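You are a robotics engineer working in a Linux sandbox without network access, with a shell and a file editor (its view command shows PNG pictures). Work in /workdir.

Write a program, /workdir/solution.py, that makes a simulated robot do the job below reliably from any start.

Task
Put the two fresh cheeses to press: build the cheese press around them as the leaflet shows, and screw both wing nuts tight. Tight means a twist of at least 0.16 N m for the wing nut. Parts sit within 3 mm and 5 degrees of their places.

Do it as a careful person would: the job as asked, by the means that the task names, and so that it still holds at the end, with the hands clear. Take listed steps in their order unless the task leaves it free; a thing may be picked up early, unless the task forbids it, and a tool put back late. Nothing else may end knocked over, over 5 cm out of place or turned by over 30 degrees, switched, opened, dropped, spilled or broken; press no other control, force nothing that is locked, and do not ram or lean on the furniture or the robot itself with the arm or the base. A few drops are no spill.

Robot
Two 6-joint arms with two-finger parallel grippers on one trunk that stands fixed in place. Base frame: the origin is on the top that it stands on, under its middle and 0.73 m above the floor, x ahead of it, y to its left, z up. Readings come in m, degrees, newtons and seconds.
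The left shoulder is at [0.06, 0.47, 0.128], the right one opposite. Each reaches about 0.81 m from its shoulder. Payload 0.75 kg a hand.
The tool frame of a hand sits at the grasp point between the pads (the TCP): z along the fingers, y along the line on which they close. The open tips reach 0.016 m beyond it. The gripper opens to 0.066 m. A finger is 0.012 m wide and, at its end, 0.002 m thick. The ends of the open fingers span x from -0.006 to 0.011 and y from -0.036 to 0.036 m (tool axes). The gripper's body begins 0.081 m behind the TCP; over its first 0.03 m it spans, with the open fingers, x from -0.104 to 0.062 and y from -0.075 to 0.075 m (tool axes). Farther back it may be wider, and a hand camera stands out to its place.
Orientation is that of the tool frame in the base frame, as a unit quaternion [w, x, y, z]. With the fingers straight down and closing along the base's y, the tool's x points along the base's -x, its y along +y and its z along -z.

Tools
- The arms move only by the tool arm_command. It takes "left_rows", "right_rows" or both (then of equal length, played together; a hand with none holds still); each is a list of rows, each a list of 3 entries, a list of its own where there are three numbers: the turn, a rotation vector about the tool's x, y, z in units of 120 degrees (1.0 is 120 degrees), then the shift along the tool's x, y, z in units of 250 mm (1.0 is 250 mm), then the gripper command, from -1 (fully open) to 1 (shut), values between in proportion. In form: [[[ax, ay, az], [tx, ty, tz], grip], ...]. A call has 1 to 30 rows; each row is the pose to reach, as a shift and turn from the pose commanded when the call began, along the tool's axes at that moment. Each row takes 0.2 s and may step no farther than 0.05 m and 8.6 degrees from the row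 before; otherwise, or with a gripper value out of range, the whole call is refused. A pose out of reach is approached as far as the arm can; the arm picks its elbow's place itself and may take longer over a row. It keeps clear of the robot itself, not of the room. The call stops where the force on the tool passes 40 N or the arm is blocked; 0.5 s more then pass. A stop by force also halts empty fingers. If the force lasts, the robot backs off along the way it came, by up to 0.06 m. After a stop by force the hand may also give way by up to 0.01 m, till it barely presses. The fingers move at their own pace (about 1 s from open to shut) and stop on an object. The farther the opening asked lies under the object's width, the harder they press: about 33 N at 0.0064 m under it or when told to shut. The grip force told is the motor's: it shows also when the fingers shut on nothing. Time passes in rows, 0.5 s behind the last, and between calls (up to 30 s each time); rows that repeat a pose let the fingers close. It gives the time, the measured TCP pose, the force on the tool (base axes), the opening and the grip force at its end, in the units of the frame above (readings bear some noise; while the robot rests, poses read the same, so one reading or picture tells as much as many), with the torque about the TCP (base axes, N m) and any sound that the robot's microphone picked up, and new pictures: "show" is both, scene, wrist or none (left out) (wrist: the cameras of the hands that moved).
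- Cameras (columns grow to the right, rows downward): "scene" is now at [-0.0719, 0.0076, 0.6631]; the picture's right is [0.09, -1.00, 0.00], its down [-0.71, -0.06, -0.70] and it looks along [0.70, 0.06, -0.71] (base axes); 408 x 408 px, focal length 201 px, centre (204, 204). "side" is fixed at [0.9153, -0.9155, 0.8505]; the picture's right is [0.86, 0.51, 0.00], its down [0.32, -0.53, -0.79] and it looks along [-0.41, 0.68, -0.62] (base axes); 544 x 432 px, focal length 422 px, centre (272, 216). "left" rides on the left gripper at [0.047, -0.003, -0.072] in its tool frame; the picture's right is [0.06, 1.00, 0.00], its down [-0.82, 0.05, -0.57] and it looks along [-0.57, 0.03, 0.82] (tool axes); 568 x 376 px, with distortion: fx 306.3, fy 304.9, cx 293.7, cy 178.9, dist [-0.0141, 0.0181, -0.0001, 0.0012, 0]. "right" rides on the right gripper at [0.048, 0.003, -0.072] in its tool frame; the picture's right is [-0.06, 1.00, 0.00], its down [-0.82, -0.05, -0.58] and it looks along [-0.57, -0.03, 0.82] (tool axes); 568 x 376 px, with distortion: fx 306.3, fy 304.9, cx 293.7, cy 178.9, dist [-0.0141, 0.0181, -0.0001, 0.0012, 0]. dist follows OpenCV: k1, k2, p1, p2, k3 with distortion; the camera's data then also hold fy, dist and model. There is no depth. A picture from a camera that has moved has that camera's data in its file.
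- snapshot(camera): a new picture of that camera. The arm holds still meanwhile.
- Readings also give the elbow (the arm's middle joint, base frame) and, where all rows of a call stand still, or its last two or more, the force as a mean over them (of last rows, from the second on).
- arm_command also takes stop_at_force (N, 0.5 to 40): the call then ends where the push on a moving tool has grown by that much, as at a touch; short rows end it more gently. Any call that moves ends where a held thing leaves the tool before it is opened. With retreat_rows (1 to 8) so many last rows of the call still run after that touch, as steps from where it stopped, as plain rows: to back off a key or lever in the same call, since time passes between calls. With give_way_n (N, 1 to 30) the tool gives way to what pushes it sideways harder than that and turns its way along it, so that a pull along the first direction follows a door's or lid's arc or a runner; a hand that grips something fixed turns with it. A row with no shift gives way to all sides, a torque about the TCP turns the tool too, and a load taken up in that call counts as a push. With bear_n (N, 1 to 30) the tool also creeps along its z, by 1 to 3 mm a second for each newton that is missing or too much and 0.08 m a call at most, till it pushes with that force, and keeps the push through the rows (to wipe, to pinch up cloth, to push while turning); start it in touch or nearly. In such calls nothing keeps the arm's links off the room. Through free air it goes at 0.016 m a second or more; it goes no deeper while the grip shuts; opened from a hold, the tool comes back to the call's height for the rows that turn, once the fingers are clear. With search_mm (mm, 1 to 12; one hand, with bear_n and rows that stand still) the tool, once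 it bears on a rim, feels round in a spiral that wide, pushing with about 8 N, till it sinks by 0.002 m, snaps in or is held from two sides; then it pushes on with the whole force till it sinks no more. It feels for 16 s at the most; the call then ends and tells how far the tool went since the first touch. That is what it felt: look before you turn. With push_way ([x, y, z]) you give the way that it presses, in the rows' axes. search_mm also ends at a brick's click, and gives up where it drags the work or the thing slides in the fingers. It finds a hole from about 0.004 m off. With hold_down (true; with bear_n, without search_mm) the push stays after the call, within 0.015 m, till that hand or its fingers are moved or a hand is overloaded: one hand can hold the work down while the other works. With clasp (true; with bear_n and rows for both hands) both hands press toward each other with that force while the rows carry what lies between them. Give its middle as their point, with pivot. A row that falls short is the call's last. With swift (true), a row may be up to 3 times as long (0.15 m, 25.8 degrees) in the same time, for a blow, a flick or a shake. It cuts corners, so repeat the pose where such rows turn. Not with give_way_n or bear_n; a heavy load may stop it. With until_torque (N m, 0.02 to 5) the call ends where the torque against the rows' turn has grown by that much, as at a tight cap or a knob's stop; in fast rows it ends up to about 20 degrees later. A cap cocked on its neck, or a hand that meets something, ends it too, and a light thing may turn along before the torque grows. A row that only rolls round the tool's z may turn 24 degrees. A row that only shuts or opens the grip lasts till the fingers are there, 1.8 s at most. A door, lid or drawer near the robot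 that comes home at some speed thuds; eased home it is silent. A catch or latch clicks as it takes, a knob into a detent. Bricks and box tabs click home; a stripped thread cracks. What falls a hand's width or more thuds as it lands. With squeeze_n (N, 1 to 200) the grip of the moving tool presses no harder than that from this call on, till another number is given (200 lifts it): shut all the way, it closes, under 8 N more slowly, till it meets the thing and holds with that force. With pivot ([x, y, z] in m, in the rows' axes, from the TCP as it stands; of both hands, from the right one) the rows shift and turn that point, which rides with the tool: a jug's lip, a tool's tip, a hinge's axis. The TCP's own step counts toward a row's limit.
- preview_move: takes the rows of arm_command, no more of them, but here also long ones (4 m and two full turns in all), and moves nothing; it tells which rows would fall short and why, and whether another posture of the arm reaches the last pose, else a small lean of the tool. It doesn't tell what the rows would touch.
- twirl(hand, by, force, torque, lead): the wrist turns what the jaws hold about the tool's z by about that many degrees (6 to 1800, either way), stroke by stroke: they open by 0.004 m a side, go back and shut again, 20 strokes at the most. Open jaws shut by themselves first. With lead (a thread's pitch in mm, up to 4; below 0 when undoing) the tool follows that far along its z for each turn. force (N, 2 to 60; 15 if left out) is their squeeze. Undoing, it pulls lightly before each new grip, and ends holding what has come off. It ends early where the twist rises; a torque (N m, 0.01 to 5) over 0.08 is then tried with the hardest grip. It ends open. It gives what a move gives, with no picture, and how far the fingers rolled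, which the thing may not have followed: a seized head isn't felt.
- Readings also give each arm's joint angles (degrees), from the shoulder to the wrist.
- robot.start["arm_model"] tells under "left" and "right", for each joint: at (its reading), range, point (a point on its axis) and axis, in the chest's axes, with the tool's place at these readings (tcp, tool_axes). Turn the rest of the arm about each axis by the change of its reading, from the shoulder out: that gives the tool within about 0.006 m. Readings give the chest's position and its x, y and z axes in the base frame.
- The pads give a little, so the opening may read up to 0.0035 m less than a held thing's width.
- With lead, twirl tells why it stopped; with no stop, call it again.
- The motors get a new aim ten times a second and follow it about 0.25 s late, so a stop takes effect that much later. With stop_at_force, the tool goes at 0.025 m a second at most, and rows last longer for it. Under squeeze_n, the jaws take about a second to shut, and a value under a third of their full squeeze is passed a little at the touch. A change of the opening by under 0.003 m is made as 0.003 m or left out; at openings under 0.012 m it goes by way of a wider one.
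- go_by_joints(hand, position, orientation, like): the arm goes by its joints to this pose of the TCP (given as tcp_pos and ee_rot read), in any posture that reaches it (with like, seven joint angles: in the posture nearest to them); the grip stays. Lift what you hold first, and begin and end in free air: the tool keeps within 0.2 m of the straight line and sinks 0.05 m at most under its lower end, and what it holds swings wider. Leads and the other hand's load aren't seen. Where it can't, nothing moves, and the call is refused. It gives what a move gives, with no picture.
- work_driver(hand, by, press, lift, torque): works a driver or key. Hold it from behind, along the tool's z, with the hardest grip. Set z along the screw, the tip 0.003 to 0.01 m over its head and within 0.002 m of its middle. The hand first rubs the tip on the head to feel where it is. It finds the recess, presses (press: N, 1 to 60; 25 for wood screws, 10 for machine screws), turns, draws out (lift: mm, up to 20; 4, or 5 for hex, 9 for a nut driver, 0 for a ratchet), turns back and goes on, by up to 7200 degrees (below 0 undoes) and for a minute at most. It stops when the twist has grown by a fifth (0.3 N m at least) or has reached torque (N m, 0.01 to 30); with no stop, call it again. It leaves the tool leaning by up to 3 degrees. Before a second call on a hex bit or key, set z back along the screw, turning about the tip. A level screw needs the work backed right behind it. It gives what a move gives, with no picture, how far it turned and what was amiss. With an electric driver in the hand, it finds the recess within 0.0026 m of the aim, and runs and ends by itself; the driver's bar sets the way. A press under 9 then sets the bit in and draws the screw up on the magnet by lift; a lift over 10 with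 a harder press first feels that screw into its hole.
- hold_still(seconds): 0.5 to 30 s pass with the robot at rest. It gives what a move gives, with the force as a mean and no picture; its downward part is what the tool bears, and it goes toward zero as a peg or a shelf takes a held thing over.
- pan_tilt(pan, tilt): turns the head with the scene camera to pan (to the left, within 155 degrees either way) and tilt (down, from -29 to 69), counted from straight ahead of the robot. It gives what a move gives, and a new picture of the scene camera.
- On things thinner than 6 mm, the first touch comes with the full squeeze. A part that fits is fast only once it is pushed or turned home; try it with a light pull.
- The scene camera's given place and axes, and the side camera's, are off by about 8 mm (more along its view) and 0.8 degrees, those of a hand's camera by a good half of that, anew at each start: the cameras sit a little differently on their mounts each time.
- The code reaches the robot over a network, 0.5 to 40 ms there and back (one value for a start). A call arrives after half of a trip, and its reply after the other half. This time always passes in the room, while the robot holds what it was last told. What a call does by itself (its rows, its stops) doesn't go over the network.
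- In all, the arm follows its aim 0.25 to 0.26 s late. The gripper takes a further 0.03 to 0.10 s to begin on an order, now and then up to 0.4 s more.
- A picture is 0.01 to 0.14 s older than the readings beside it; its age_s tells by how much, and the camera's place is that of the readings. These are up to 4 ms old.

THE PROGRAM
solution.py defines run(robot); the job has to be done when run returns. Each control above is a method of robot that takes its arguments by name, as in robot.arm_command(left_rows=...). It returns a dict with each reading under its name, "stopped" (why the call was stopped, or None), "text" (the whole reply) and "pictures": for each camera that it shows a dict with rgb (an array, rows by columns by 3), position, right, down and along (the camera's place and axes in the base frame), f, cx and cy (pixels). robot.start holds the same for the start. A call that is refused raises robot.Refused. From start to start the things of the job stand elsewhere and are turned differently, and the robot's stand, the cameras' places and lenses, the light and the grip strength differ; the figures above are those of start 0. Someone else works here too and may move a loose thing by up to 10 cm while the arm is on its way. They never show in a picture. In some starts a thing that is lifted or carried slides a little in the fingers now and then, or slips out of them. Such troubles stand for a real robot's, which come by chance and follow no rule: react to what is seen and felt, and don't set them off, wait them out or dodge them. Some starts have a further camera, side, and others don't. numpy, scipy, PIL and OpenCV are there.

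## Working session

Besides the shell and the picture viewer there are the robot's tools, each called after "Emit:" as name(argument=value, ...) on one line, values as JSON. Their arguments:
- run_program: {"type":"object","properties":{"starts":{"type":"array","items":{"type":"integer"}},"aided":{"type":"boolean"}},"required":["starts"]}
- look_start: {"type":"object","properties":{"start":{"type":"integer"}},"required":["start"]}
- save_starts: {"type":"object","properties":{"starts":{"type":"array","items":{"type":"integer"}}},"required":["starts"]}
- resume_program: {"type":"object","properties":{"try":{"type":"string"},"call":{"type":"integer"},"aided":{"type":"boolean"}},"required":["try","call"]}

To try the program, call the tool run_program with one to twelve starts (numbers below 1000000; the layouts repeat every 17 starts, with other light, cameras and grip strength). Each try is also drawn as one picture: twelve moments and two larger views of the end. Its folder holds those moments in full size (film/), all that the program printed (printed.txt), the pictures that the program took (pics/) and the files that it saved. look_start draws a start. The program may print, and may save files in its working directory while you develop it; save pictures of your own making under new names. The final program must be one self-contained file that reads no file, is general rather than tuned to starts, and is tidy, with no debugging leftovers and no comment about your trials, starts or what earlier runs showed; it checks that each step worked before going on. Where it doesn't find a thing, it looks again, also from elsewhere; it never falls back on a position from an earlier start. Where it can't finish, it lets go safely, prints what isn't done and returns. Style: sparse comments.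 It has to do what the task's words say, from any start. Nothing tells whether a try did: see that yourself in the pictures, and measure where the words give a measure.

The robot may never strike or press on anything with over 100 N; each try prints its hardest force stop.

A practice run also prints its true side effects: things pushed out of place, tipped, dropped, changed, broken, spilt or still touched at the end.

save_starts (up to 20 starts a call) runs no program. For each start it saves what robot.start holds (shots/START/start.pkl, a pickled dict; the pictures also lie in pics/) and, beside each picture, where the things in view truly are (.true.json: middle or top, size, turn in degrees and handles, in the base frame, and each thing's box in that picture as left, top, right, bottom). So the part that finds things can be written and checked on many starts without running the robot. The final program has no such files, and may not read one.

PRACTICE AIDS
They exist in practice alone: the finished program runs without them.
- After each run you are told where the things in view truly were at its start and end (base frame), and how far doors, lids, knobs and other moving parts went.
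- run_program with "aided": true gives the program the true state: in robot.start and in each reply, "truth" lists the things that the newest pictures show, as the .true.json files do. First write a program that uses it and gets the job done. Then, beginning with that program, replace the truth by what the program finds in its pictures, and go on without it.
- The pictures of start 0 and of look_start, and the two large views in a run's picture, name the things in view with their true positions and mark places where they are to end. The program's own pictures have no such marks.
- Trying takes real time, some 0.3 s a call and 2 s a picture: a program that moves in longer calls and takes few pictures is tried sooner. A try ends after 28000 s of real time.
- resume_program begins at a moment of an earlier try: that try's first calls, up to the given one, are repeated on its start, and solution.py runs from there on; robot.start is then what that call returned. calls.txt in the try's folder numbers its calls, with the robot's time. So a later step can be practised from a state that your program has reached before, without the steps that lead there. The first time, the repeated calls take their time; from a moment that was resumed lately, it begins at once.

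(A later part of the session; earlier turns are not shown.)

```bash
cd /workdir/runs/063_start177; ls; ls film; ls pics | wc -l; cat printed.txt; tail -150 calls.txt | cut -c1-200
```

```text
calls.txt
film
film.png
pics
printed.txt
solution.py
00_0s.png
01_61s.png
02_136s.png
03_217s.png
04_349s.png
05_553s.png
06_765s.png
07_1049s.png
08_1301s.png
09_1604s.png
10_1876s.png
11_2315s.png
692
Stopped: a wing nut is nowhere to be seen. Not done: place a wing nut
598 1610.5 s arm_command
599 1611.6 s arm_command
600 1612.7 s arm_command
601 1613.8 s arm_command
602 1614.9 s arm_command
603 1616.0 s arm_command
604 1617.2 s arm_command
605 1618.5 s arm_command
606 1621.0 s arm_command
607 1622.8 s arm_command
608 1623.9 s arm_command
609 1625.0 s arm_command
610 1626.2 s arm_command
611 1627.3 s arm_command
612 1628.4 s arm_command
613 1629.5 s arm_command
614 1630.6 s arm_command
615 1631.7 s arm_command
616 1632.8 s arm_command
617 1634.0 s arm_command
618 1635.1 s arm_command
619 1636.2 s arm_command
620 1637.3 s arm_command
621 1638.5 s arm_command
622 1639.7 s arm_command
623 1640.8 s arm_command
624 1642.1 s arm_command
625 1644.6 s arm_command
626 1646.8 s arm_command
627 1648.1 s arm_command
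628 1649.2 s arm_command
629 1650.3 s arm_command
630 1651.4 s arm_command
631 1652.5 s arm_command
632 1653.7 s arm_command
633 1654.8 s arm_command
634 1655.9 s arm_command
635 1657.0 s arm_command
636 1658.1 s arm_command
637 1659.2 s arm_command
638 1660.4 s arm_command
639 1661.5 s arm_command
640 1662.6 s arm_command
641 1663.7 s arm_command
642 1664.8 s arm_command
643 1665.9 s arm_command
644 1667.1 s arm_command
645 1668.2 s arm_command
646 1669.3 s arm_command
647 1670.6 s arm_command
648 1671.7 s arm_command
649 1675.1 s arm_command
650 1676.4 s arm_command
651 1682.4 s arm_command
652 1687.7 s arm_command
653 1690.8 s arm_command
654 1707.8 s arm_command
655 1735.7 s arm_command
656 1739.4 s arm_command
657 1742.6 s arm_command
658 1747.1 s arm_command
659 1749.9 s arm_command
660 1776.9 s arm_command
661 1781.1 s arm_command
662 1786.3 s arm_command
663 1789.8 s arm_command
664 1792.9 s arm_command
665 1796.8 s arm_command
666 1799.2 s arm_command
667 1824.0 s arm_command
668 1853.9 s arm_command
669 1858.5 s arm_command
670 1871.8 s arm_command
671 1873.0 s go_by_joints
672 1874.6 s arm_command
673 1875.7 s arm_command
674 1877.4 s arm_command
675 1880.3 s arm_command
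676 1881.1 s go_by_joints
677 1884.7 s arm_command
678 1888.5 s arm_command
679 1891.6 s arm_command
680 1896.7 s arm_command
681 1910.3 s arm_command
682 1915.0 s arm_command
683 1919.4 s arm_command
684 1923.5 s arm_command
685 1929.4 s arm_command
686 1932.5 s arm_command
687 1938.8 s arm_command
688 1960.5 s arm_command
689 1965.4 s arm_command
690 1968.5 s arm_command
691 1973.9 s arm_command
692 1978.9 s arm_command
693 1985.9 s arm_command
694 2008.0 s arm_command
695 2013.0 s arm_command
696 2017.8 s arm_command
697 2020.4 s arm_command
698 2023.6 s arm_command
699 2028.4 s arm_command
700 2032.7 s arm_command
701 2035.1 s arm_command
702 2038.2 s arm_command
703 2043.3 s arm_command
704 2048.1 s arm_command
705 2050.7 s arm_command
706 2053.9 s arm_command
707 2058.7 s arm_command
708 2062.7 s arm_command
709 2065.1 s arm_command
710 2068.3 s arm_command
711 2101.6 s arm_command
712 2104.7 s arm_command
713 2109.8 s arm_command
714 2123.2 s arm_command
715 2127.9 s arm_command
716 2132.3 s arm_command
717 2136.4 s arm_command
718 2142.3 s arm_command
719 2145.4 s arm_command
720 2151.6 s arm_command
721 2172.9 s arm_command
722 2177.8 s arm_command
723 2180.9 s arm_command
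724 2186.3 s arm_command
725 2191.4 s arm_command
726 2197.7 s arm_command
727 2220.0 s arm_command
728 2225.0 s arm_command
729 2229.8 s arm_command
730 2232.4 s arm_command
731 2235.6 s arm_command
732 2240.4 s arm_command
733 2244.7 s arm_command
734 2247.4 s arm_command
735 2250.6 s arm_command
736 2255.6 s arm_command
737 2260.4 s arm_command
738 2263.0 s arm_command
739 2266.2 s arm_command
740 2271.1 s arm_command
741 2275.1 s arm_command
742 2277.5 s arm_command
743 2280.7 s arm_command
744 2311.4 s go_by_joints
745 2313.0 s arm_command
746 2313.7 s go_by_joints
747 2315.3 s arm_command
```

View /workdir/runs/063_start177/film.png

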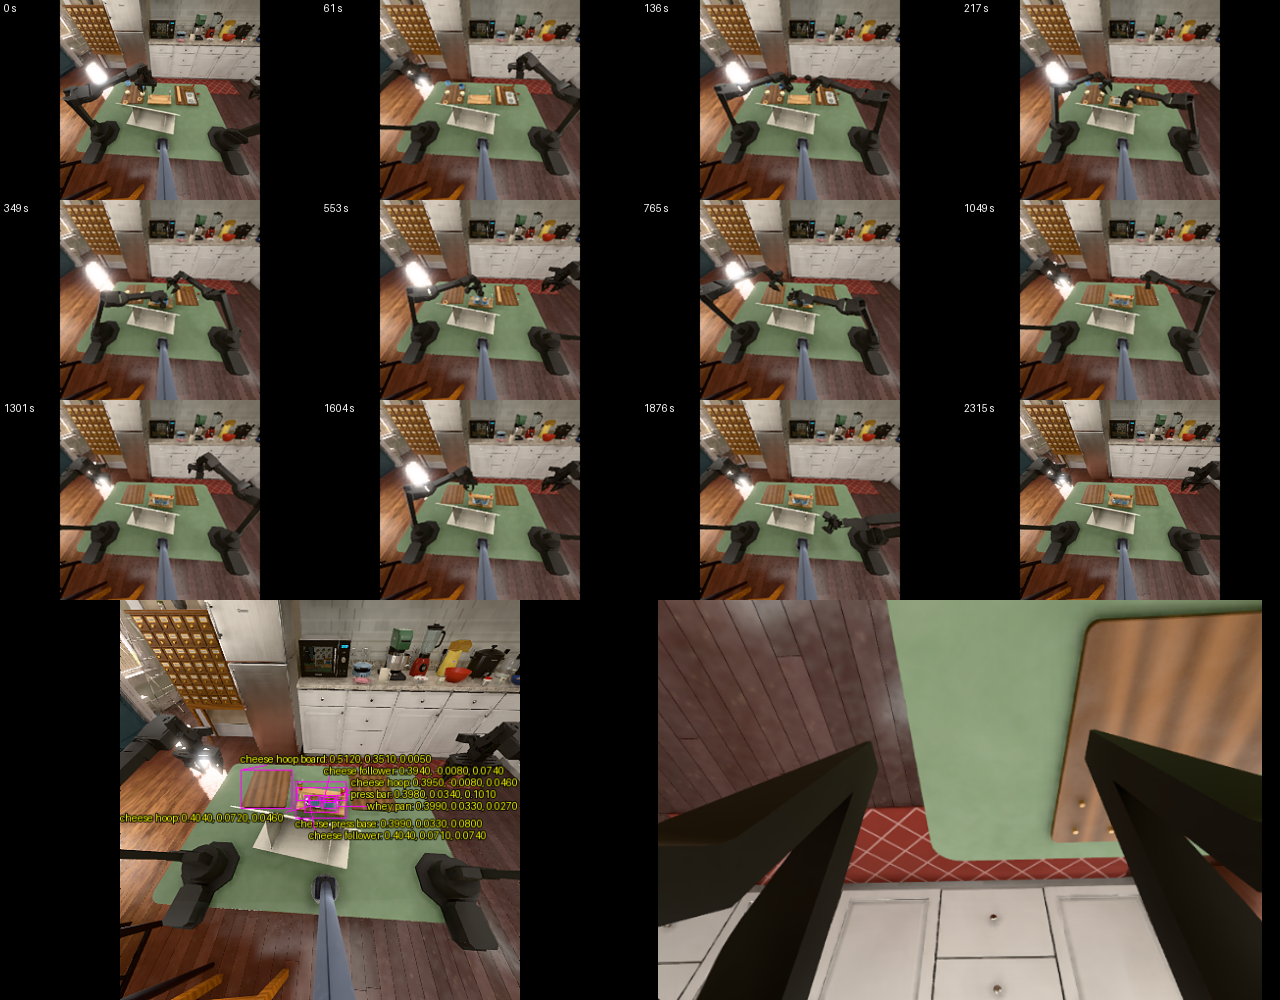

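```bash
cd /workdir/dev; cat src/f_belief.py src/g_motion.py
```

```text
# ---------------------------------------------------------------- what is believed

def doubt(shift, rise, tilt, yaw):
    return np.diag(np.square([shift, shift, rise, tilt, tilt, yaw], dtype=float))


class Thing:
    """A part, with its pose in the frame of its parent: a hand, another part or the room."""

    def __init__(self, kind, T):
        self.kind, self.local, self.parent, self.lost = kind, T, None, False
        self.lay = T  # how it lay before it was picked up
        self.faint = False  # it was missed once although it had not moved

    def pose(self):
        return self.parent.pose() @ self.local if self.parent else self.local

    def placed(self):
        return not self.lost and (not isinstance(self.parent, Thing) or self.parent.placed())

    def shape(self):
        return SQUEEZED_CHEESE if self.kind is CHEESE and isinstance(self.parent, Arm) else self.kind

    def points(self):
        return apply(self.pose(), self.kind.balls[:, :3])

    def chain(self):
        return [self] + (self.parent.chain() if self.parent else [])

    def nudge(self, step):
        self.local = nudged(self.local, step)


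class Belief:
    """A Kalman filter over arms and things; each keeps its own mean, this keeps the covariance."""

    def __init__(self):
        self.slots, self.cov = {}, np.zeros((0, 0))

    def reset(self, member, cov):
        if member not in self.slots:
            self.slots[member] = len(self.cov) + np.arange(len(cov))
            self.cov = block_diag(self.cov, cov)
        slot = self.slots[member]
        self.cov[slot] = self.cov[:, slot] = 0
        self.loosen(member, cov)

    def loosen(self, member, cov):
        self.cov[np.ix_(self.slots[member], self.slots[member])] += cov

    def slope(self, measure, members):
        value = measure()
        J = np.zeros((len(value), len(self.cov)))
        for member in set(members):
            slot = self.slots[member]
            for column, step in zip(slot, np.eye(len(slot)) * 0.01):
                member.nudge(step)
                J[:, column] = (measure() - value) / 0.01
                member.nudge(-step)
        return J

    def correct(self, J, miss, noise):
        """Takes a measurement in, unless it is far from all that is believed."""
        spread = self.cov @ J.T
        weight = np.linalg.inv(J @ spread + noise)
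        surprise = miss @ weight @ miss
        if surprise > 50:
            return False
        weight /= max(surprise / 15, 1)
        step = spread @ weight @ miss
        for member, slot in self.slots.items():
            member.nudge(step[slot])
        self.cov -= spread @ weight @ spread.T
        self.cov = (self.cov + self.cov.T) / 2
        return True

    def observe(self, view, thing, scenery, least, slack=0.12):
        """Fits a thing to a view and takes the fit in if its merit is at least `least`."""
        camera, T = view.camera(), thing.pose()
        J = self.slope(lambda: step_to(T, camera @ inv(view.camera()) @ thing.pose()),
                       [view.arm] + thing.chain())
        lever = np.eye(6)
        lever[:3, 3:] = np.radians(np.cross(T[:3, 3] - camera[:3, 3], np.eye(3))) / MM
        jitter = doubt(slack, slack, slack * 0.8, slack * 0.8)
        if view.arm not in thing.chain():
            jitter += lever @ doubt(0.12, 0.12, 0.05, 0.05) @ lever.T
        fit = Fit([view], thing.shape(), T, J @ self.cov @ J.T + jitter, scenery)
        fit.taken = fit.merit >= least and self.correct(
            J, step_to(T, fit.anchor) + fit.step, fit.cov + jitter)
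        return fit


# ---------------------------------------------------------------- moving

FAST, SLOW, CREEP = 36, 12, 4  # mm in a row
FAR = 0.03


def through(*postures):
    return np.vstack([postures[0]] + [np.linspace(a, b, int(norm((b - a) * [2, 2, 2, 1, 1, 0.5]) / 3) + 2)[1:]
                                      for a, b in zip(postures, postures[1:])])


def strides(path):
    """The lengths of a path's steps in mm; a turn of the tool by a degree counts as five."""
    tools = [links(q)[2] for q in path]
    steps = np.array([step_to(A, B) for A, B in zip(tools, tools[1:])])
    return np.maximum(np.linalg.norm(steps[:, :3], axis=1), 5 * np.linalg.norm(steps[:, 3:], axis=1))


def apart(these, those):
    return (np.linalg.norm(these[..., None, :3] - those[:, :3], axis=-1)
            - these[..., None, 3] - those[:, 3]).min(-1)


class Robot:
    """Moves the arms among the things that are believed to be there."""

    def __init__(self, controls):
        self.controls, self.things = controls, []
        self.arms = self.left, self.right = [Arm(side, controls.start) for side in SHOULDERS]

    def other(self, arm):
        return self.right if arm is self.left else self.left

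    def placed(self):
        return [thing for thing in self.things if thing.placed()]

    def held(self, arm):
        return [thing for thing in self.things if thing.parent is arm]

    def call(self, control, moving, **arguments):
        try:
            reply = getattr(self.controls, control)(**arguments)
        except self.controls.Refused as refusal:
            reply = self.controls.hold_still(seconds=0.5)
            reply["stopped"] = f"a move was refused ({refusal})"
        for arm in self.arms:
            arm.read(reply)
            if arm in moving and "commanded pose is now the measured" in reply["text"]:
                arm.aim = arm.q
            elif arm in moving and (reply["stopped"] or "out of reach" in reply["text"]):
                arm.aim = arm.q - sag(arm.q) - arm.lag[:, 0]
                reply["stopped"] = reply["stopped"] or "an arm could not follow"
        return reply

    def jump(self, arm, q):
        """Goes to a posture by the joints, after which the commanded pose is known for certain."""
        T = shifted(links(q)[2], arm.shoulder)
        arm.aim = q
        self.call("go_by_joints", [arm], hand=arm.side, position=T[:3, 3].tolist(),
                  orientation=np.roll(Rotation.from_matrix(T[:3, :3]).as_quat(), 1).tolist(),
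                  like=np.insert(q * JOINT_SIGNS[arm.side], 2, 0).tolist())

    def send(self, aims, show="none", **options):
        count = max(len(these) for these in aims.values())
        size = int(np.ceil(count / np.ceil(count / 24)))
        for start in range(0, count, size):
            rows = {arm.side + "_rows": arm.rows(these[start:start + size])
                    for arm, these in aims.items()}
            reply = self.call("arm_command", aims, show=show if start + size >= count else "none",
                              **rows, **options)
            if reply["stopped"]:
                raise Trouble(reply["stopped"])
        return reply

    def follow(self, paths, pace, free=True, show="none"):
        """Plays paths of equal length together; `free` tells that nothing will be touched."""
        paths = {arm: np.vstack([arm.q, path]) for arm, path in paths.items()}
        along = np.r_[0, np.cumsum(np.max([strides(path) for path in paths.values()], axis=0) + 1e-6)]
        count = int(along[-1] / pace) + 3
        speeds = np.minimum(np.minimum(np.arange(count), np.arange(count)[::-1]) + 1, 3)
        at = np.cumsum(speeds) / speeds.sum() * along[-1]
        reply = self.send({arm: arm.aims(np.array([np.interp(at, along, q) for q in path.T]).T, free)
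                           for arm, path in paths.items()}, show)
        for arm, path in paths.items():
            if free:
                if strides([arm.q, path[-1]])[0] > 25:
                    raise Trouble("an arm has not arrived")
                arm.learn_lag(path[0], path[-1])
        return reply

    def slide(self, arm, T, pace=SLOW, **options):
        """Takes the tool along a straight line."""
        return self.follow({arm: arm.along(between(arm.pose(), T))}, pace, **options)

    def settle(self, arm, T, aside, up):
        """Comes to rest within some mm of T, trying again while friction leaves the tool too far off."""
        for attempt in range(8):
            miss = step_to(arm.pose(), T)
            if max(norm(miss[:2]) / aside, abs(miss[2]) / up, norm(miss[3:]) / aside) < 1 + attempt / 6:
                break
            self.slide(arm, T)

    def set_jaws(self, arms, opening, squeeze=200):
        for arm in arms:
            arm.opening = opening
        return self.send({arm: [arm.aim] * 3 for arm in arms}, squeeze_n=squeeze)

    def gaps(self, these, skip=()):
        """How far each ball is from the table and from the things, up to FAR."""
        points, gap = these[..., :3], these[..., 2].copy()
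        for thing in self.placed():
            if thing not in skip:
                local = apply(inv(thing.pose()), points)
                near = (np.abs(local) - thing.kind.half).max(-1) < these[..., 3] + FAR
                if near.any():
                    gap[near] = np.minimum(gap[near], thing.kind.distance(local[near]))
        return np.minimum(gap - these[..., 3], FAR)

    def room(self, arm, path, opening, target=None):
        """The arm's clearance at each posture. Its fingers may touch the target."""
        held, tools = self.held(arm), [arm.pose(q) for q in path]
        ends = [moved_balls(T, FINGER_BALLS) for T in jaw_poses(np.eye(4), opening)]
        ends = np.vstack(ends + [moved_balls(t.local, t.kind.balls) for t in held if t is not target])
        body = np.array([np.vstack([arm.limb(q), moved_balls(T, PALM_BALLS)]) for q, T in zip(path, tools)])
        tall = np.vstack([t.points() for t in self.placed() if t not in held])
        tall = np.array([apply(inv(T), tall[tall[:, 2] > 0.03]) for T in tools])
        near = np.linalg.norm(tall + Z * 0.1, axis=2) < 0.15
        palm = np.full(near.shape, FAR)
        palm[near] = PALM.distance(tall[near])
        ends = np.array([moved_balls(T, ends) for T in tools])
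        hand = np.hstack([body[:, -len(PALM_BALLS):], ends])
        post = np.linalg.norm(hand[..., :2] - arm.shoulder[:2], axis=2).min(1) - POST_RADIUS
        return np.min([self.gaps(body, held).min(1) - 3 * MM, palm.min(1) - 2 * MM, post,
                       self.gaps(ends, held + [target]).min(1)], axis=0)

    def elbow_room(self, arm, path, coming=()):
        """How far, less a margin, the arm keeps from the other one as that is now and is going to be."""
        def body(a, q):
            return np.vstack([a.limb(q), moved_balls(a.pose(q), HAND_BALLS)])
        other = self.other(arm)
        return apart(np.array([body(arm, q) for q in path]),
                     np.vstack([body(other, q) for q in (other.q, *coming)])).min(1) - 0.02

    def exits(self, arm, q):
        """Short ways that lead up and away from a posture, with their lengths."""
        tool, ways = arm.pose(q), [(0, [q])]
        for height in (0.04, 0.09, 0.15):
            ways.append((height + 0.01, [q, np.maximum(q - [0, 150 * height, 0, 0, 0, 0], JOINT_LOW)]))
            with suppress(Trouble):
                ways.append((height, [q] + [arm.reach(T) for T in between(tool, shifted(tool, Z * height))]))
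        return ways

    def route(self, arm, goal):
        """A path to a posture that keeps clear of everything, the other arm included."""
        if self.elbow_room(arm, [goal])[0] < -0.015:
            raise NoWay("the other arm is in the way")
        draws = np.random.default_rng(0)
        pairs = sorted(product(self.exits(arm, arm.q), self.exits(arm, goal)), key=lambda p: p[0][0] + p[1][0])
        ways = [out + back[::-1] for (_, out), (_, back) in pairs]
        for (_, out), (_, back) in pairs * 2:
            detour = (out[-1] + back[-1]) / 2 + draws.normal([0, -15, 0, 0, 0, 0], [12, 12, 15, 15, 15, 25])
            ways.append(out + [detour.clip(JOINT_LOW, JOINT_HIGH)] + back[::-1])
        best = (0, None)
        for count, way in enumerate(ways):
            path = through(*way)
            room = np.minimum(self.room(arm, path, arm.width), self.elbow_room(arm, path))
            along = np.r_[0, np.cumsum(strides(path))] * MM
            eased = np.min([np.minimum(tight + far / 5, max(tight, 0) + far / 15) - 3 * MM
                            for tight, far in ((room[0], along), (room[-1], along[-1] - along))], axis=0)
            best = max(best, (room[room < eased].min(initial=FAR), path), key=first)
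            if best[0] > max(0.02 - count * 0.3 * MM, 0.006):
                return best[1]
        raise NoWay("no way is free")

    def travel(self, arm, goal, **options):
        return self.follow({arm: self.route(arm, goal)}, FAST, **options)
```

```bash
cd /workdir/dev; cat src/h_look.py src/h_seek.py
```

```text
# ---------------------------------------------------------------- looking

# Tool poses of the right arm for a survey: x, y, z, azimuth and lean.
SURVEY = [(0.55, -0.45, 0.28, -120, -30), (0.32, -0.35, 0.26, 0, -15), (0.31, -0.15, 0.25, 10, 0),
          (0.42, -0.17, 0.24, 70, 10), (0.55, -0.25, 0.28, 180, -30), (0.5, -0.55, 0.28, 90, 0),
          (0.35, -0.55, 0.28, 60, 0)]
PARKED = np.array([0, -15, 100, 0, 90, 0])
LEAST = 0.42  # the merit from which on a fit is trusted


def strain(q):
    """Grows as a posture nears the joints' limits, and as the arm straightens and so gets shaky."""
    limits = np.maximum(1 - np.minimum(q - JOINT_LOW, JOINT_HIGH - q) / 12, 0)
    return (limits ** 2).sum(-1) + (np.maximum(80 - q[..., 2], 0) / 33) ** 2


class Observer(Robot):
    """Keeps the belief up to date from the hands' cameras."""

    def __init__(self, controls):
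        super().__init__(controls)
        self.belief = Belief()
        for arm in self.arms:
            self.belief.reset(arm, np.diag(ARM_DOUBT ** 2))

    def add(self, kind, T, cov):
        self.things.append(Thing(kind, T))
        self.belief.reset(self.things[-1], cov)
        return self.things[-1]

    def put(self, thing, parent, T, cov):
        """From now on the thing is believed to be at T and to move with its parent."""
        thing.parent, thing.local = parent, inv(parent.pose()) @ T if parent else T
        self.belief.reset(thing, cov)

    def all_of(self, kind):
        return [thing for thing in self.things if thing.kind is kind]

    def nearest_arm(self, point):
        return min(self.arms, key=lambda arm: norm(arm.shoulder - point))

    def scenery(self, but=None):
        return [(t.kind, t.pose()) for t in self.placed() if t is not but and t.kind is not UNSEEN]

    def travel(self, arm, goal, **options):
        self.belief.loosen(arm, np.diag(ARM_DRIFT ** 2))
        return super().travel(arm, goal, **options)

    def park(self, arm):
        if np.abs(arm.q - PARKED).max() > 2:
            try:
                self.travel(arm, PARKED)
            except NoWay:
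                self.travel(self.other(arm), PARKED)
                self.travel(arm, PARKED)

    def view(self, arm, reply=None):
        reply = reply or self.send({arm: [arm.aim]}, show="wrist")
        return View(reply["pictures"][arm.side], arm, self.other(arm))

    def views(self):
        reply = self.send({arm: [arm.aim] for arm in self.arms}, show="wrist")
        return [self.view(arm, reply) for arm in self.arms]

    def study(self, view, slack=0.12, skip=None):
        """Fits the things in a view, the large ones first, and notes those that are plainly missing."""
        for thing in sorted(self.placed(), key=lambda t: -t.kind.radius):
            if thing is not skip and thing.kind not in (LEAFLET, PEGS, UNSEEN):
                if view.sees(thing.points()).mean() > 0.12:
                    fit = self.belief.observe(view, thing, self.scenery(thing), LEAST, slack)
                    if fit.share > 0.6 and fit.score() < 0.18 and norm((thing.pose() - view.camera())[:3, 3]) < 0.3:
                        view.missing.append(thing)

    def track(self, views, thing, wide):
        """Follows a thing that may have moved by as much as `wide`; gives the merit of its fit."""
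        for view in views:
            self.study(view, skip=thing)
        scenery, T, near = self.scenery(thing), thing.pose(), doubt(0.7, 0.7, 0.7, 0.7)
        fits = [Fit(views, thing.shape(), T, cov, scenery)
                for cov in (near, block_diag(wide[:3, :3], near[3:, 3:]), wide)]
        best = max(fits, key=lambda fit: fit.score() - 0.05 * fits.index(fit))
        if best is not fits[0] and best.merit > LEAST:
            note("      shifted", thing.kind.name, np.array([f.score() for f in fits]) * 100, step_to(T, best.pose))
            self.put(thing, thing.parent, best.pose, doubt(1, 1, 1.5, 1.5))
        merit = 0
        for view in views:
            fit = self.belief.observe(view, thing, scenery, LEAST)
            if fit.merit > LEAST and not fit.taken:
                note("      rejected", thing.kind.name, fit.merit, step_to(thing.pose(), fit.pose))
                self.belief.loosen(thing, doubt(1.5, 1.5, 1.5, 1.5))
                fit = self.belief.observe(view, thing, scenery, LEAST)
            merit = max(merit, fit.merit)
        return merit

    def floor(self):
        """The height above which a hand is clear of lost parts."""
        return max([0.06 + max(t.kind.half[2], 0.04) for t in self.things if t.lost], default=0)

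    def vantage(self, arm, points, but=None, unlike=(), coming=()):
        """The posture from which the arm's camera best sees these points, and from a new side."""
        centre, scenery, options = points.mean(0), self.scenery(but), []
        sides = [view.camera()[:3, 3] - centre for view in unlike]
        for azimuth, pitch, distance in product(range(0, 360, 20), (15, 40, 65), (0.18, 0.24, 0.32, 0.42)):
            tool = arm.facing(centre, azimuth, pitch, distance)
            q = arm.solve(tool)
            if q is not None and tool[2, 3] > self.floor():
                novelty = min([angle(arm.camera(q)[:3, 3] - centre, side) for side in sides], default=90)
                options.append((strain(q) / 2 + distance / 0.08 + (max(70 - novelty, 0) / 30) ** 2
                                + abs(pitch - 45) / 50 + norm(q - arm.q) / 300, q))
        found = []
        for cost, q in sorted(options, key=first):
            if len(found) > 2 and cost > sorted(option[0] for option in found)[2]:
                break
            if min(self.room(arm, [q], arm.width)[0], self.elbow_room(arm, [q], coming)[0]) > 0.015:
                seen = Sight(arm, q, self.other(arm)).sees(points, scenery).mean()
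                if seen > 0.15:
                    found.append((cost + 7 * (1 - seen), q))
        for _, q in sorted(found, key=first)[:3]:
            with suppress(Trouble):
                self.route(arm, q)
                return q
        return None

    def open_up(self, arm):
        """Opens the empty hand if there is room for that, so that its camera sees more."""
        if arm.opening < FULL_OPENING and self.room(arm, [arm.q], FULL_OPENING)[0] > 5 * MM:
            self.set_jaws([arm], FULL_OPENING)

    def behold(self, arm, points, **options):
        """A view of these points, if the empty hand can get one."""
        self.open_up(arm)
        q = self.vantage(arm, points, **options)
        return [] if q is None else [self.view(arm, self.travel(arm, q, show="wrist"))]

    def survey(self, arm):
        self.open_up(arm)
        side, views = 1 if arm is self.right else -1, []
        for x, y, z, azimuth, lean in SURVEY:
            q = arm.reach(pointing((x, side * y, z), side * azimuth, lean))
            views.append(self.view(arm, self.travel(arm, q, show="wrist")))
        self.park(arm)
        return views


# ---------------------------------------------------------------- finding

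CELL = 0.003
GRID = np.moveaxis(np.mgrid[0.2:0.82:CELL, -0.75:0.75:CELL, 0:1], 0, -1)[:, :, 0]
TABLE = (GRID[..., 0] > 0.27) & (GRID[..., 0] < 0.78) & (np.abs(GRID[..., 1]) < 0.64)
PARTS = [PAN, BAR, HOOP, HOOP, CHEESE, CHEESE, FOLLOWER, FOLLOWER, SPRING, SPRING, COLLAR, COLLAR, NUT, NUT]


def stencil(kind, yaw):
    """A filter that answers to the part's footprint on another colour."""
    body, reach = kind.solids[0], int(kind.radius / CELL) + 6
    cells = np.moveaxis(np.mgrid[-reach:reach + 1, -reach:reach + 1, 0:1], 0, -1)[:, :, 0] * CELL
    depth = body.depth(cells @ turn(Z * yaw) + body.centre)
    inside, around = depth < 0, (depth > 0.003) & (depth < 0.015)
    return inside / inside.sum() - around / around.sum()


class Finder(Observer):
    """Finds parts by their colour and makes sure of them by their edges."""

    def rating(self, fit):
        """How well a fit agrees with the pictures, less what it floats or sinks into other things."""
        gap = self.gaps(moved_balls(fit.pose, fit.kind.balls), self.all_of(PEGS)).min()
        twin = any(norm((t.pose() - fit.pose)[:3, 3]) < 1.5 * t.kind.half.min()
                   for t in self.placed() if t.kind is fit.kind)
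        return fit.score() - max(abs(gap) / MM - 2, 0) * 0.03 - twin

    def ground(self, places, but=None):
        """The places lifted onto what is known to lie there."""
        heights = np.zeros(len(places))
        for kind, T in self.scenery(but):
            if kind in (TRAY, BASE, PAN, BAR):
                near = np.linalg.norm(places - T[:3, 3], axis=1) < kind.radius + 0.02
                eye = T[:3, 3] * [1, 1, 0] + Z * 20
                rays = (places[near] - eye) @ T[:3, :3]
                top = 20 * (1 - kind.solids[0].entry(apply(inv(T), eye), rays))
                heights[near] = np.maximum(heights[near], top)
        return places + np.outer(heights, Z)

    def sightings(self, kind, views, region):
        """Places on the ground, with headings, where the views show a patch like the part."""
        places, scenery = self.ground(GRID[region]), self.scenery()
        points = places + Z * (kind.solids[0].centre[2] - kind.corners[:, 2].min())
        shades = np.array([view.shades(kind.skin, points) for view in views])
        if kind in (TRAY, BASE):
            shades = 0.35 * shades + 0.65 * (1 - np.array([view.shades("table", points) for view in views]))
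        some = shades.max(0) > 0.3
        alike, weights = [(k, T) for k, T in scenery if k.skin in PALE and kind.skin in PALE], []
        for view in views:
            rays = points[some] - view.camera()[:3, 3]
            seen = view.sees(points[some], scenery) & view.sees(points[some] + unit(rays) * 0.03, alike)
            weights.append(seen / (rays ** 2).sum(1))
        votes, cells = np.zeros(region.shape, np.float32), tuple(np.argwhere(region)[some].T)
        votes[cells] = (weights * shades[:, some]).sum(0) / (np.sum(weights, 0) + 4)
        yaws = range(0, 180, 4) if kind.radius > 0.05 else [0]
        answers = np.array([cv2.filter2D(votes, -1, stencil(kind, yaw), borderType=cv2.BORDER_CONSTANT)[region]
                            for yaw in yaws])
        best, found = answers.max(0), []
        while len(found) < 5 and best.max() > 0.04:
            i = best.argmax()
            found.append((places[i], yaws[answers[:, i].argmax()]))
            best[np.linalg.norm((places - places[i])[:, :2], axis=1) < 1.5 * kind.half[:2].min() + 0.01] = 0
        return found

    def identify(self, kind, views, place, yaw):
        """The best fit of a part that lies level or leans at a place."""
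        scenery, points = self.scenery(), apply(kind.resting(place, 0, yaw), kind.balls[:, :3])
        views = sorted(views, key=lambda v: -v.sees(points, scenery).mean() / norm(v.camera()[:3, 3] - place))[:4]
        large, fits = kind.radius > 0.05, []
        for tilt in kind.tilts:
            for turned_by in [0] if large or not (tilt % 180 or kind.spin) else range(0, 360, 30):
                T = kind.resting(place, tilt, yaw + turned_by)
                if not any(likeness(kind, T, S) for S, _ in fits):
                    fits.append((T, Fit(views, kind, T, doubt(5, 0.5, 0.5, 3 if large else 12), scenery)))
        level = sorted([(self.rating(fit), fit) for _, fit in fits], key=first, reverse=True)
        starts = [fit.pose for rating, fit in level[:3] if rating > max(0.3, level[0][0] - 0.2)]
        if 0.2 < level[0][0] < 0.75 and not large:
            starts += [kind.resting(place * [1, 1, 0.5], 25, way) for way in range(0, 360, 60)]
        leaning = [Fit(views, kind, T, doubt(4, 4, 4 if large else 12, 2 if large else 10), scenery) for T in starts]
        rating, best = max(level[:1] + [(self.rating(fit) - 0.03, fit) for fit in leaning], key=first)
        again = Fit(views, kind, best.pose, doubt(1.5, 1, 2, 2), scenery)
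        return max((rating, best), (self.rating(again) - 0.03, again), key=first)

    def pegs_within(self, region):
        feet = [apply(pegs.pose(), peg.centre * [1, 1, 0] + Z * TRAY.half[2])
                for pegs, peg in product(self.all_of(PEGS), PEGS.solids)]
        return [(foot, 0) for foot in feet if region[tuple(((foot - GRID[0, 0])[:2] / CELL).astype(int))]]

    def find(self, kind, views, region):
        """The pose of a part whose place is not known, or None. A shiny one may mirror its tray."""
        found = [(0.5, None)]
        for place, yaw in self.sightings(kind, views, region) + self.pegs_within(region) * (kind in (COLLAR, NUT)):
            rating, fit = self.identify(kind, views, place, yaw)
            note("   candidate", kind.name, fit.pose[:3, 3] / MM, angle(fit.pose[:3, 2], Z), fit.merit, fit.contrast, rating)
            found.append((rating, fit.pose))
            if rating > 0.7:
                break
        return max(found, key=first)[1]

    def lay(self, thing, T):
        """Believes a thing to lie at T, on whatever is under it."""
        def gap():
            return self.gaps(moved_balls(thing.pose(), thing.kind.balls), others).min() / MM
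        others = [t for t in self.things if t.kind is not TRAY or t is thing]
        self.put(thing, None, T, doubt(2, 1.5, 2, 2))
        tilt = angle(T[:3, 2], Z)
        if min(tilt, 180 - tilt) < 3 and abs(gap()) < 3:
            thing.local = turned(T, turn_onto(T[:3, 2], Z * np.sign(T[2, 2])), T[:3, 3])
            self.put(thing, None, shifted(thing.local, -Z * gap() * MM), doubt(2, 0.4, 0.5, 2))
        elif abs(gap()) < 3:
            self.put(thing, None, shifted(T, -Z * gap() * MM / 2), doubt(2, 0.8, 2, 2))

    def calibrate(self, views):
        """Finds the trays and the base in rough views, and with them the errors of the arms."""
        def support(kind, T):
            fits = [Fit([view], kind, T, doubt(20, 10, 3, 5), []) for view in views]
            return sum(fit.merit + fit.contrast for fit in fits)
        for slacks in ((8, 5), (5, 3, 1.5)):
            self.things = []
            for kind, count in ((TRAY, 2), (BASE, 1)):
                for place, yaw in self.sightings(kind, views, TABLE)[:count]:
                    poses = [kind.resting(place * [1, 1, 0], 0, yaw + quarter) for quarter in (0, 90)]
                    self.add(kind, max(poses, key=lambda T: support(kind, T)), doubt(15, 0.3, 0.1, 5))
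            if len(self.things) < 3:
                raise Trouble("the trays and the base are not all in sight")
            for slack, view in product(slacks, views):
                self.study(view, slack)

    def explore(self):
        """Looks the table over from above, clear of all that may stand on it, and maps it."""
        self.things = [Thing(UNSEEN, np.eye(4))]
        for arm in self.arms:
            self.park(arm)
        self.recognise(self.survey(self.left) + self.survey(self.right))
        for thing in self.things:
            if thing.lost:
                self.search(thing)

    def recognise(self, views):
        def add_best(kind, fits):
            self.add(kind, max(fits, key=Fit.score).pose, doubt(1, 1, 1, 1))
        self.calibrate(views)
        add_best(LEAFLET, [Fit(views, LEAFLET_FACE, flat(0.2, y), doubt(25, 0.5, 0.3, 6), [])
                           for y in np.arange(-0.15, 0.16, 0.06)])
        for kinds, slack in ((PARTS[:8], 0.6), (PARTS[8:], 0.12)):
            for kind in kinds:
                T = self.find(kind, views, TABLE)
                thing = self.add(kind, flat(0.5, 0.3 if kind in (HOOP, CHEESE, FOLLOWER) else -0.3), doubt(9, 9, 9, 9))
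                thing.lost = T is None
                if not thing.lost:
                    self.lay(thing, T)
            for view in views:
                self.study(view, slack)
        add_best(PEGS, [Fit(views, PEGS, T, doubt(0.5, 0.3, 0.1, 0.2), self.scenery())
                        for tray in self.all_of(TRAY) for T in spun(tray.pose(), 180)])

    def look_round(self, centre, radius, earlier):
        views = []
        for arm in sorted(self.arms, key=lambda arm: norm(arm.shoulder - centre))[:1 + (radius > 0.15)]:
            self.park(self.other(arm))
            if radius > 1:
                views += self.survey(arm)
            for _ in range(2 * (radius < 1)):
                circle = centre * [1, 1, 0] + ring(min(radius * 0.6, 0.2) / MM, 20, n=12)
                views += self.behold(arm, circle, unlike=earlier + views)
        for view in views:
            self.study(view)
        return views

    def close_look(self, thing, earlier=()):
        arm = self.nearest_arm(thing.pose()[:3, 3])
        self.park(self.other(arm))
        return self.behold(arm, thing.points(), but=thing, unlike=earlier)

    def verify(self, thing, views):
        """Looks closely and from a new side at what may be a lost part; adds that view to the others."""
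        close = self.close_look(thing, views)
        for view in close:
            self.study(view)
        views += close
        T = thing.pose()
        place = T[:3, 3] * [1, 1, 0] + Z * max(thing.points()[:, 2].min(), 0)
        poses = [T, self.identify(thing.kind, views, place, heading(T[:3, 0]))[1].pose]
        fit = max([Fit(views, thing.kind, S, doubt(1.5, 1, 2, 2), self.scenery()) for S in poses], key=self.rating)
        self.lay(thing, fit.pose)
        score = Fit(close or views, thing.kind, fit.pose, doubt(1, 1, 1, 1), self.scenery()).score()
        note("   verify", score, self.rating(fit), fit.pose[:3, 3] / MM)
        return score > 0.6 and self.rating(fit) > 0.5

    def search(self, thing):
        """Looks for a lost part in ever wider circles, from ever new sides."""
        before, views = thing.pose(), []
        for radius in (0.14, 0.2, 0.35, 2):
            views += self.look_round(before[:3, 3], radius, views)
            region = np.linalg.norm(GRID[..., :2] - before[:2, 3], axis=2) < radius
            for _ in range(3 * bool(views)):
                T = self.find(thing.kind, views, region)
                if T is None:
                    break
                self.lay(thing, T)
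                unmoved = norm((T - before)[:3, 3]) < 4 * MM
                if self.verify(thing, views) or unmoved and not thing.faint:
                    thing.lost, thing.faint = False, unmoved
                    self.track(views[-2:], thing, doubt(2, 1, 2, 2))
                    return
                region &= np.linalg.norm(GRID[..., :2] - T[:2, 3], axis=2) > thing.kind.half[:2].min()
        self.put(thing, None, before, doubt(9, 9, 9, 9))
```

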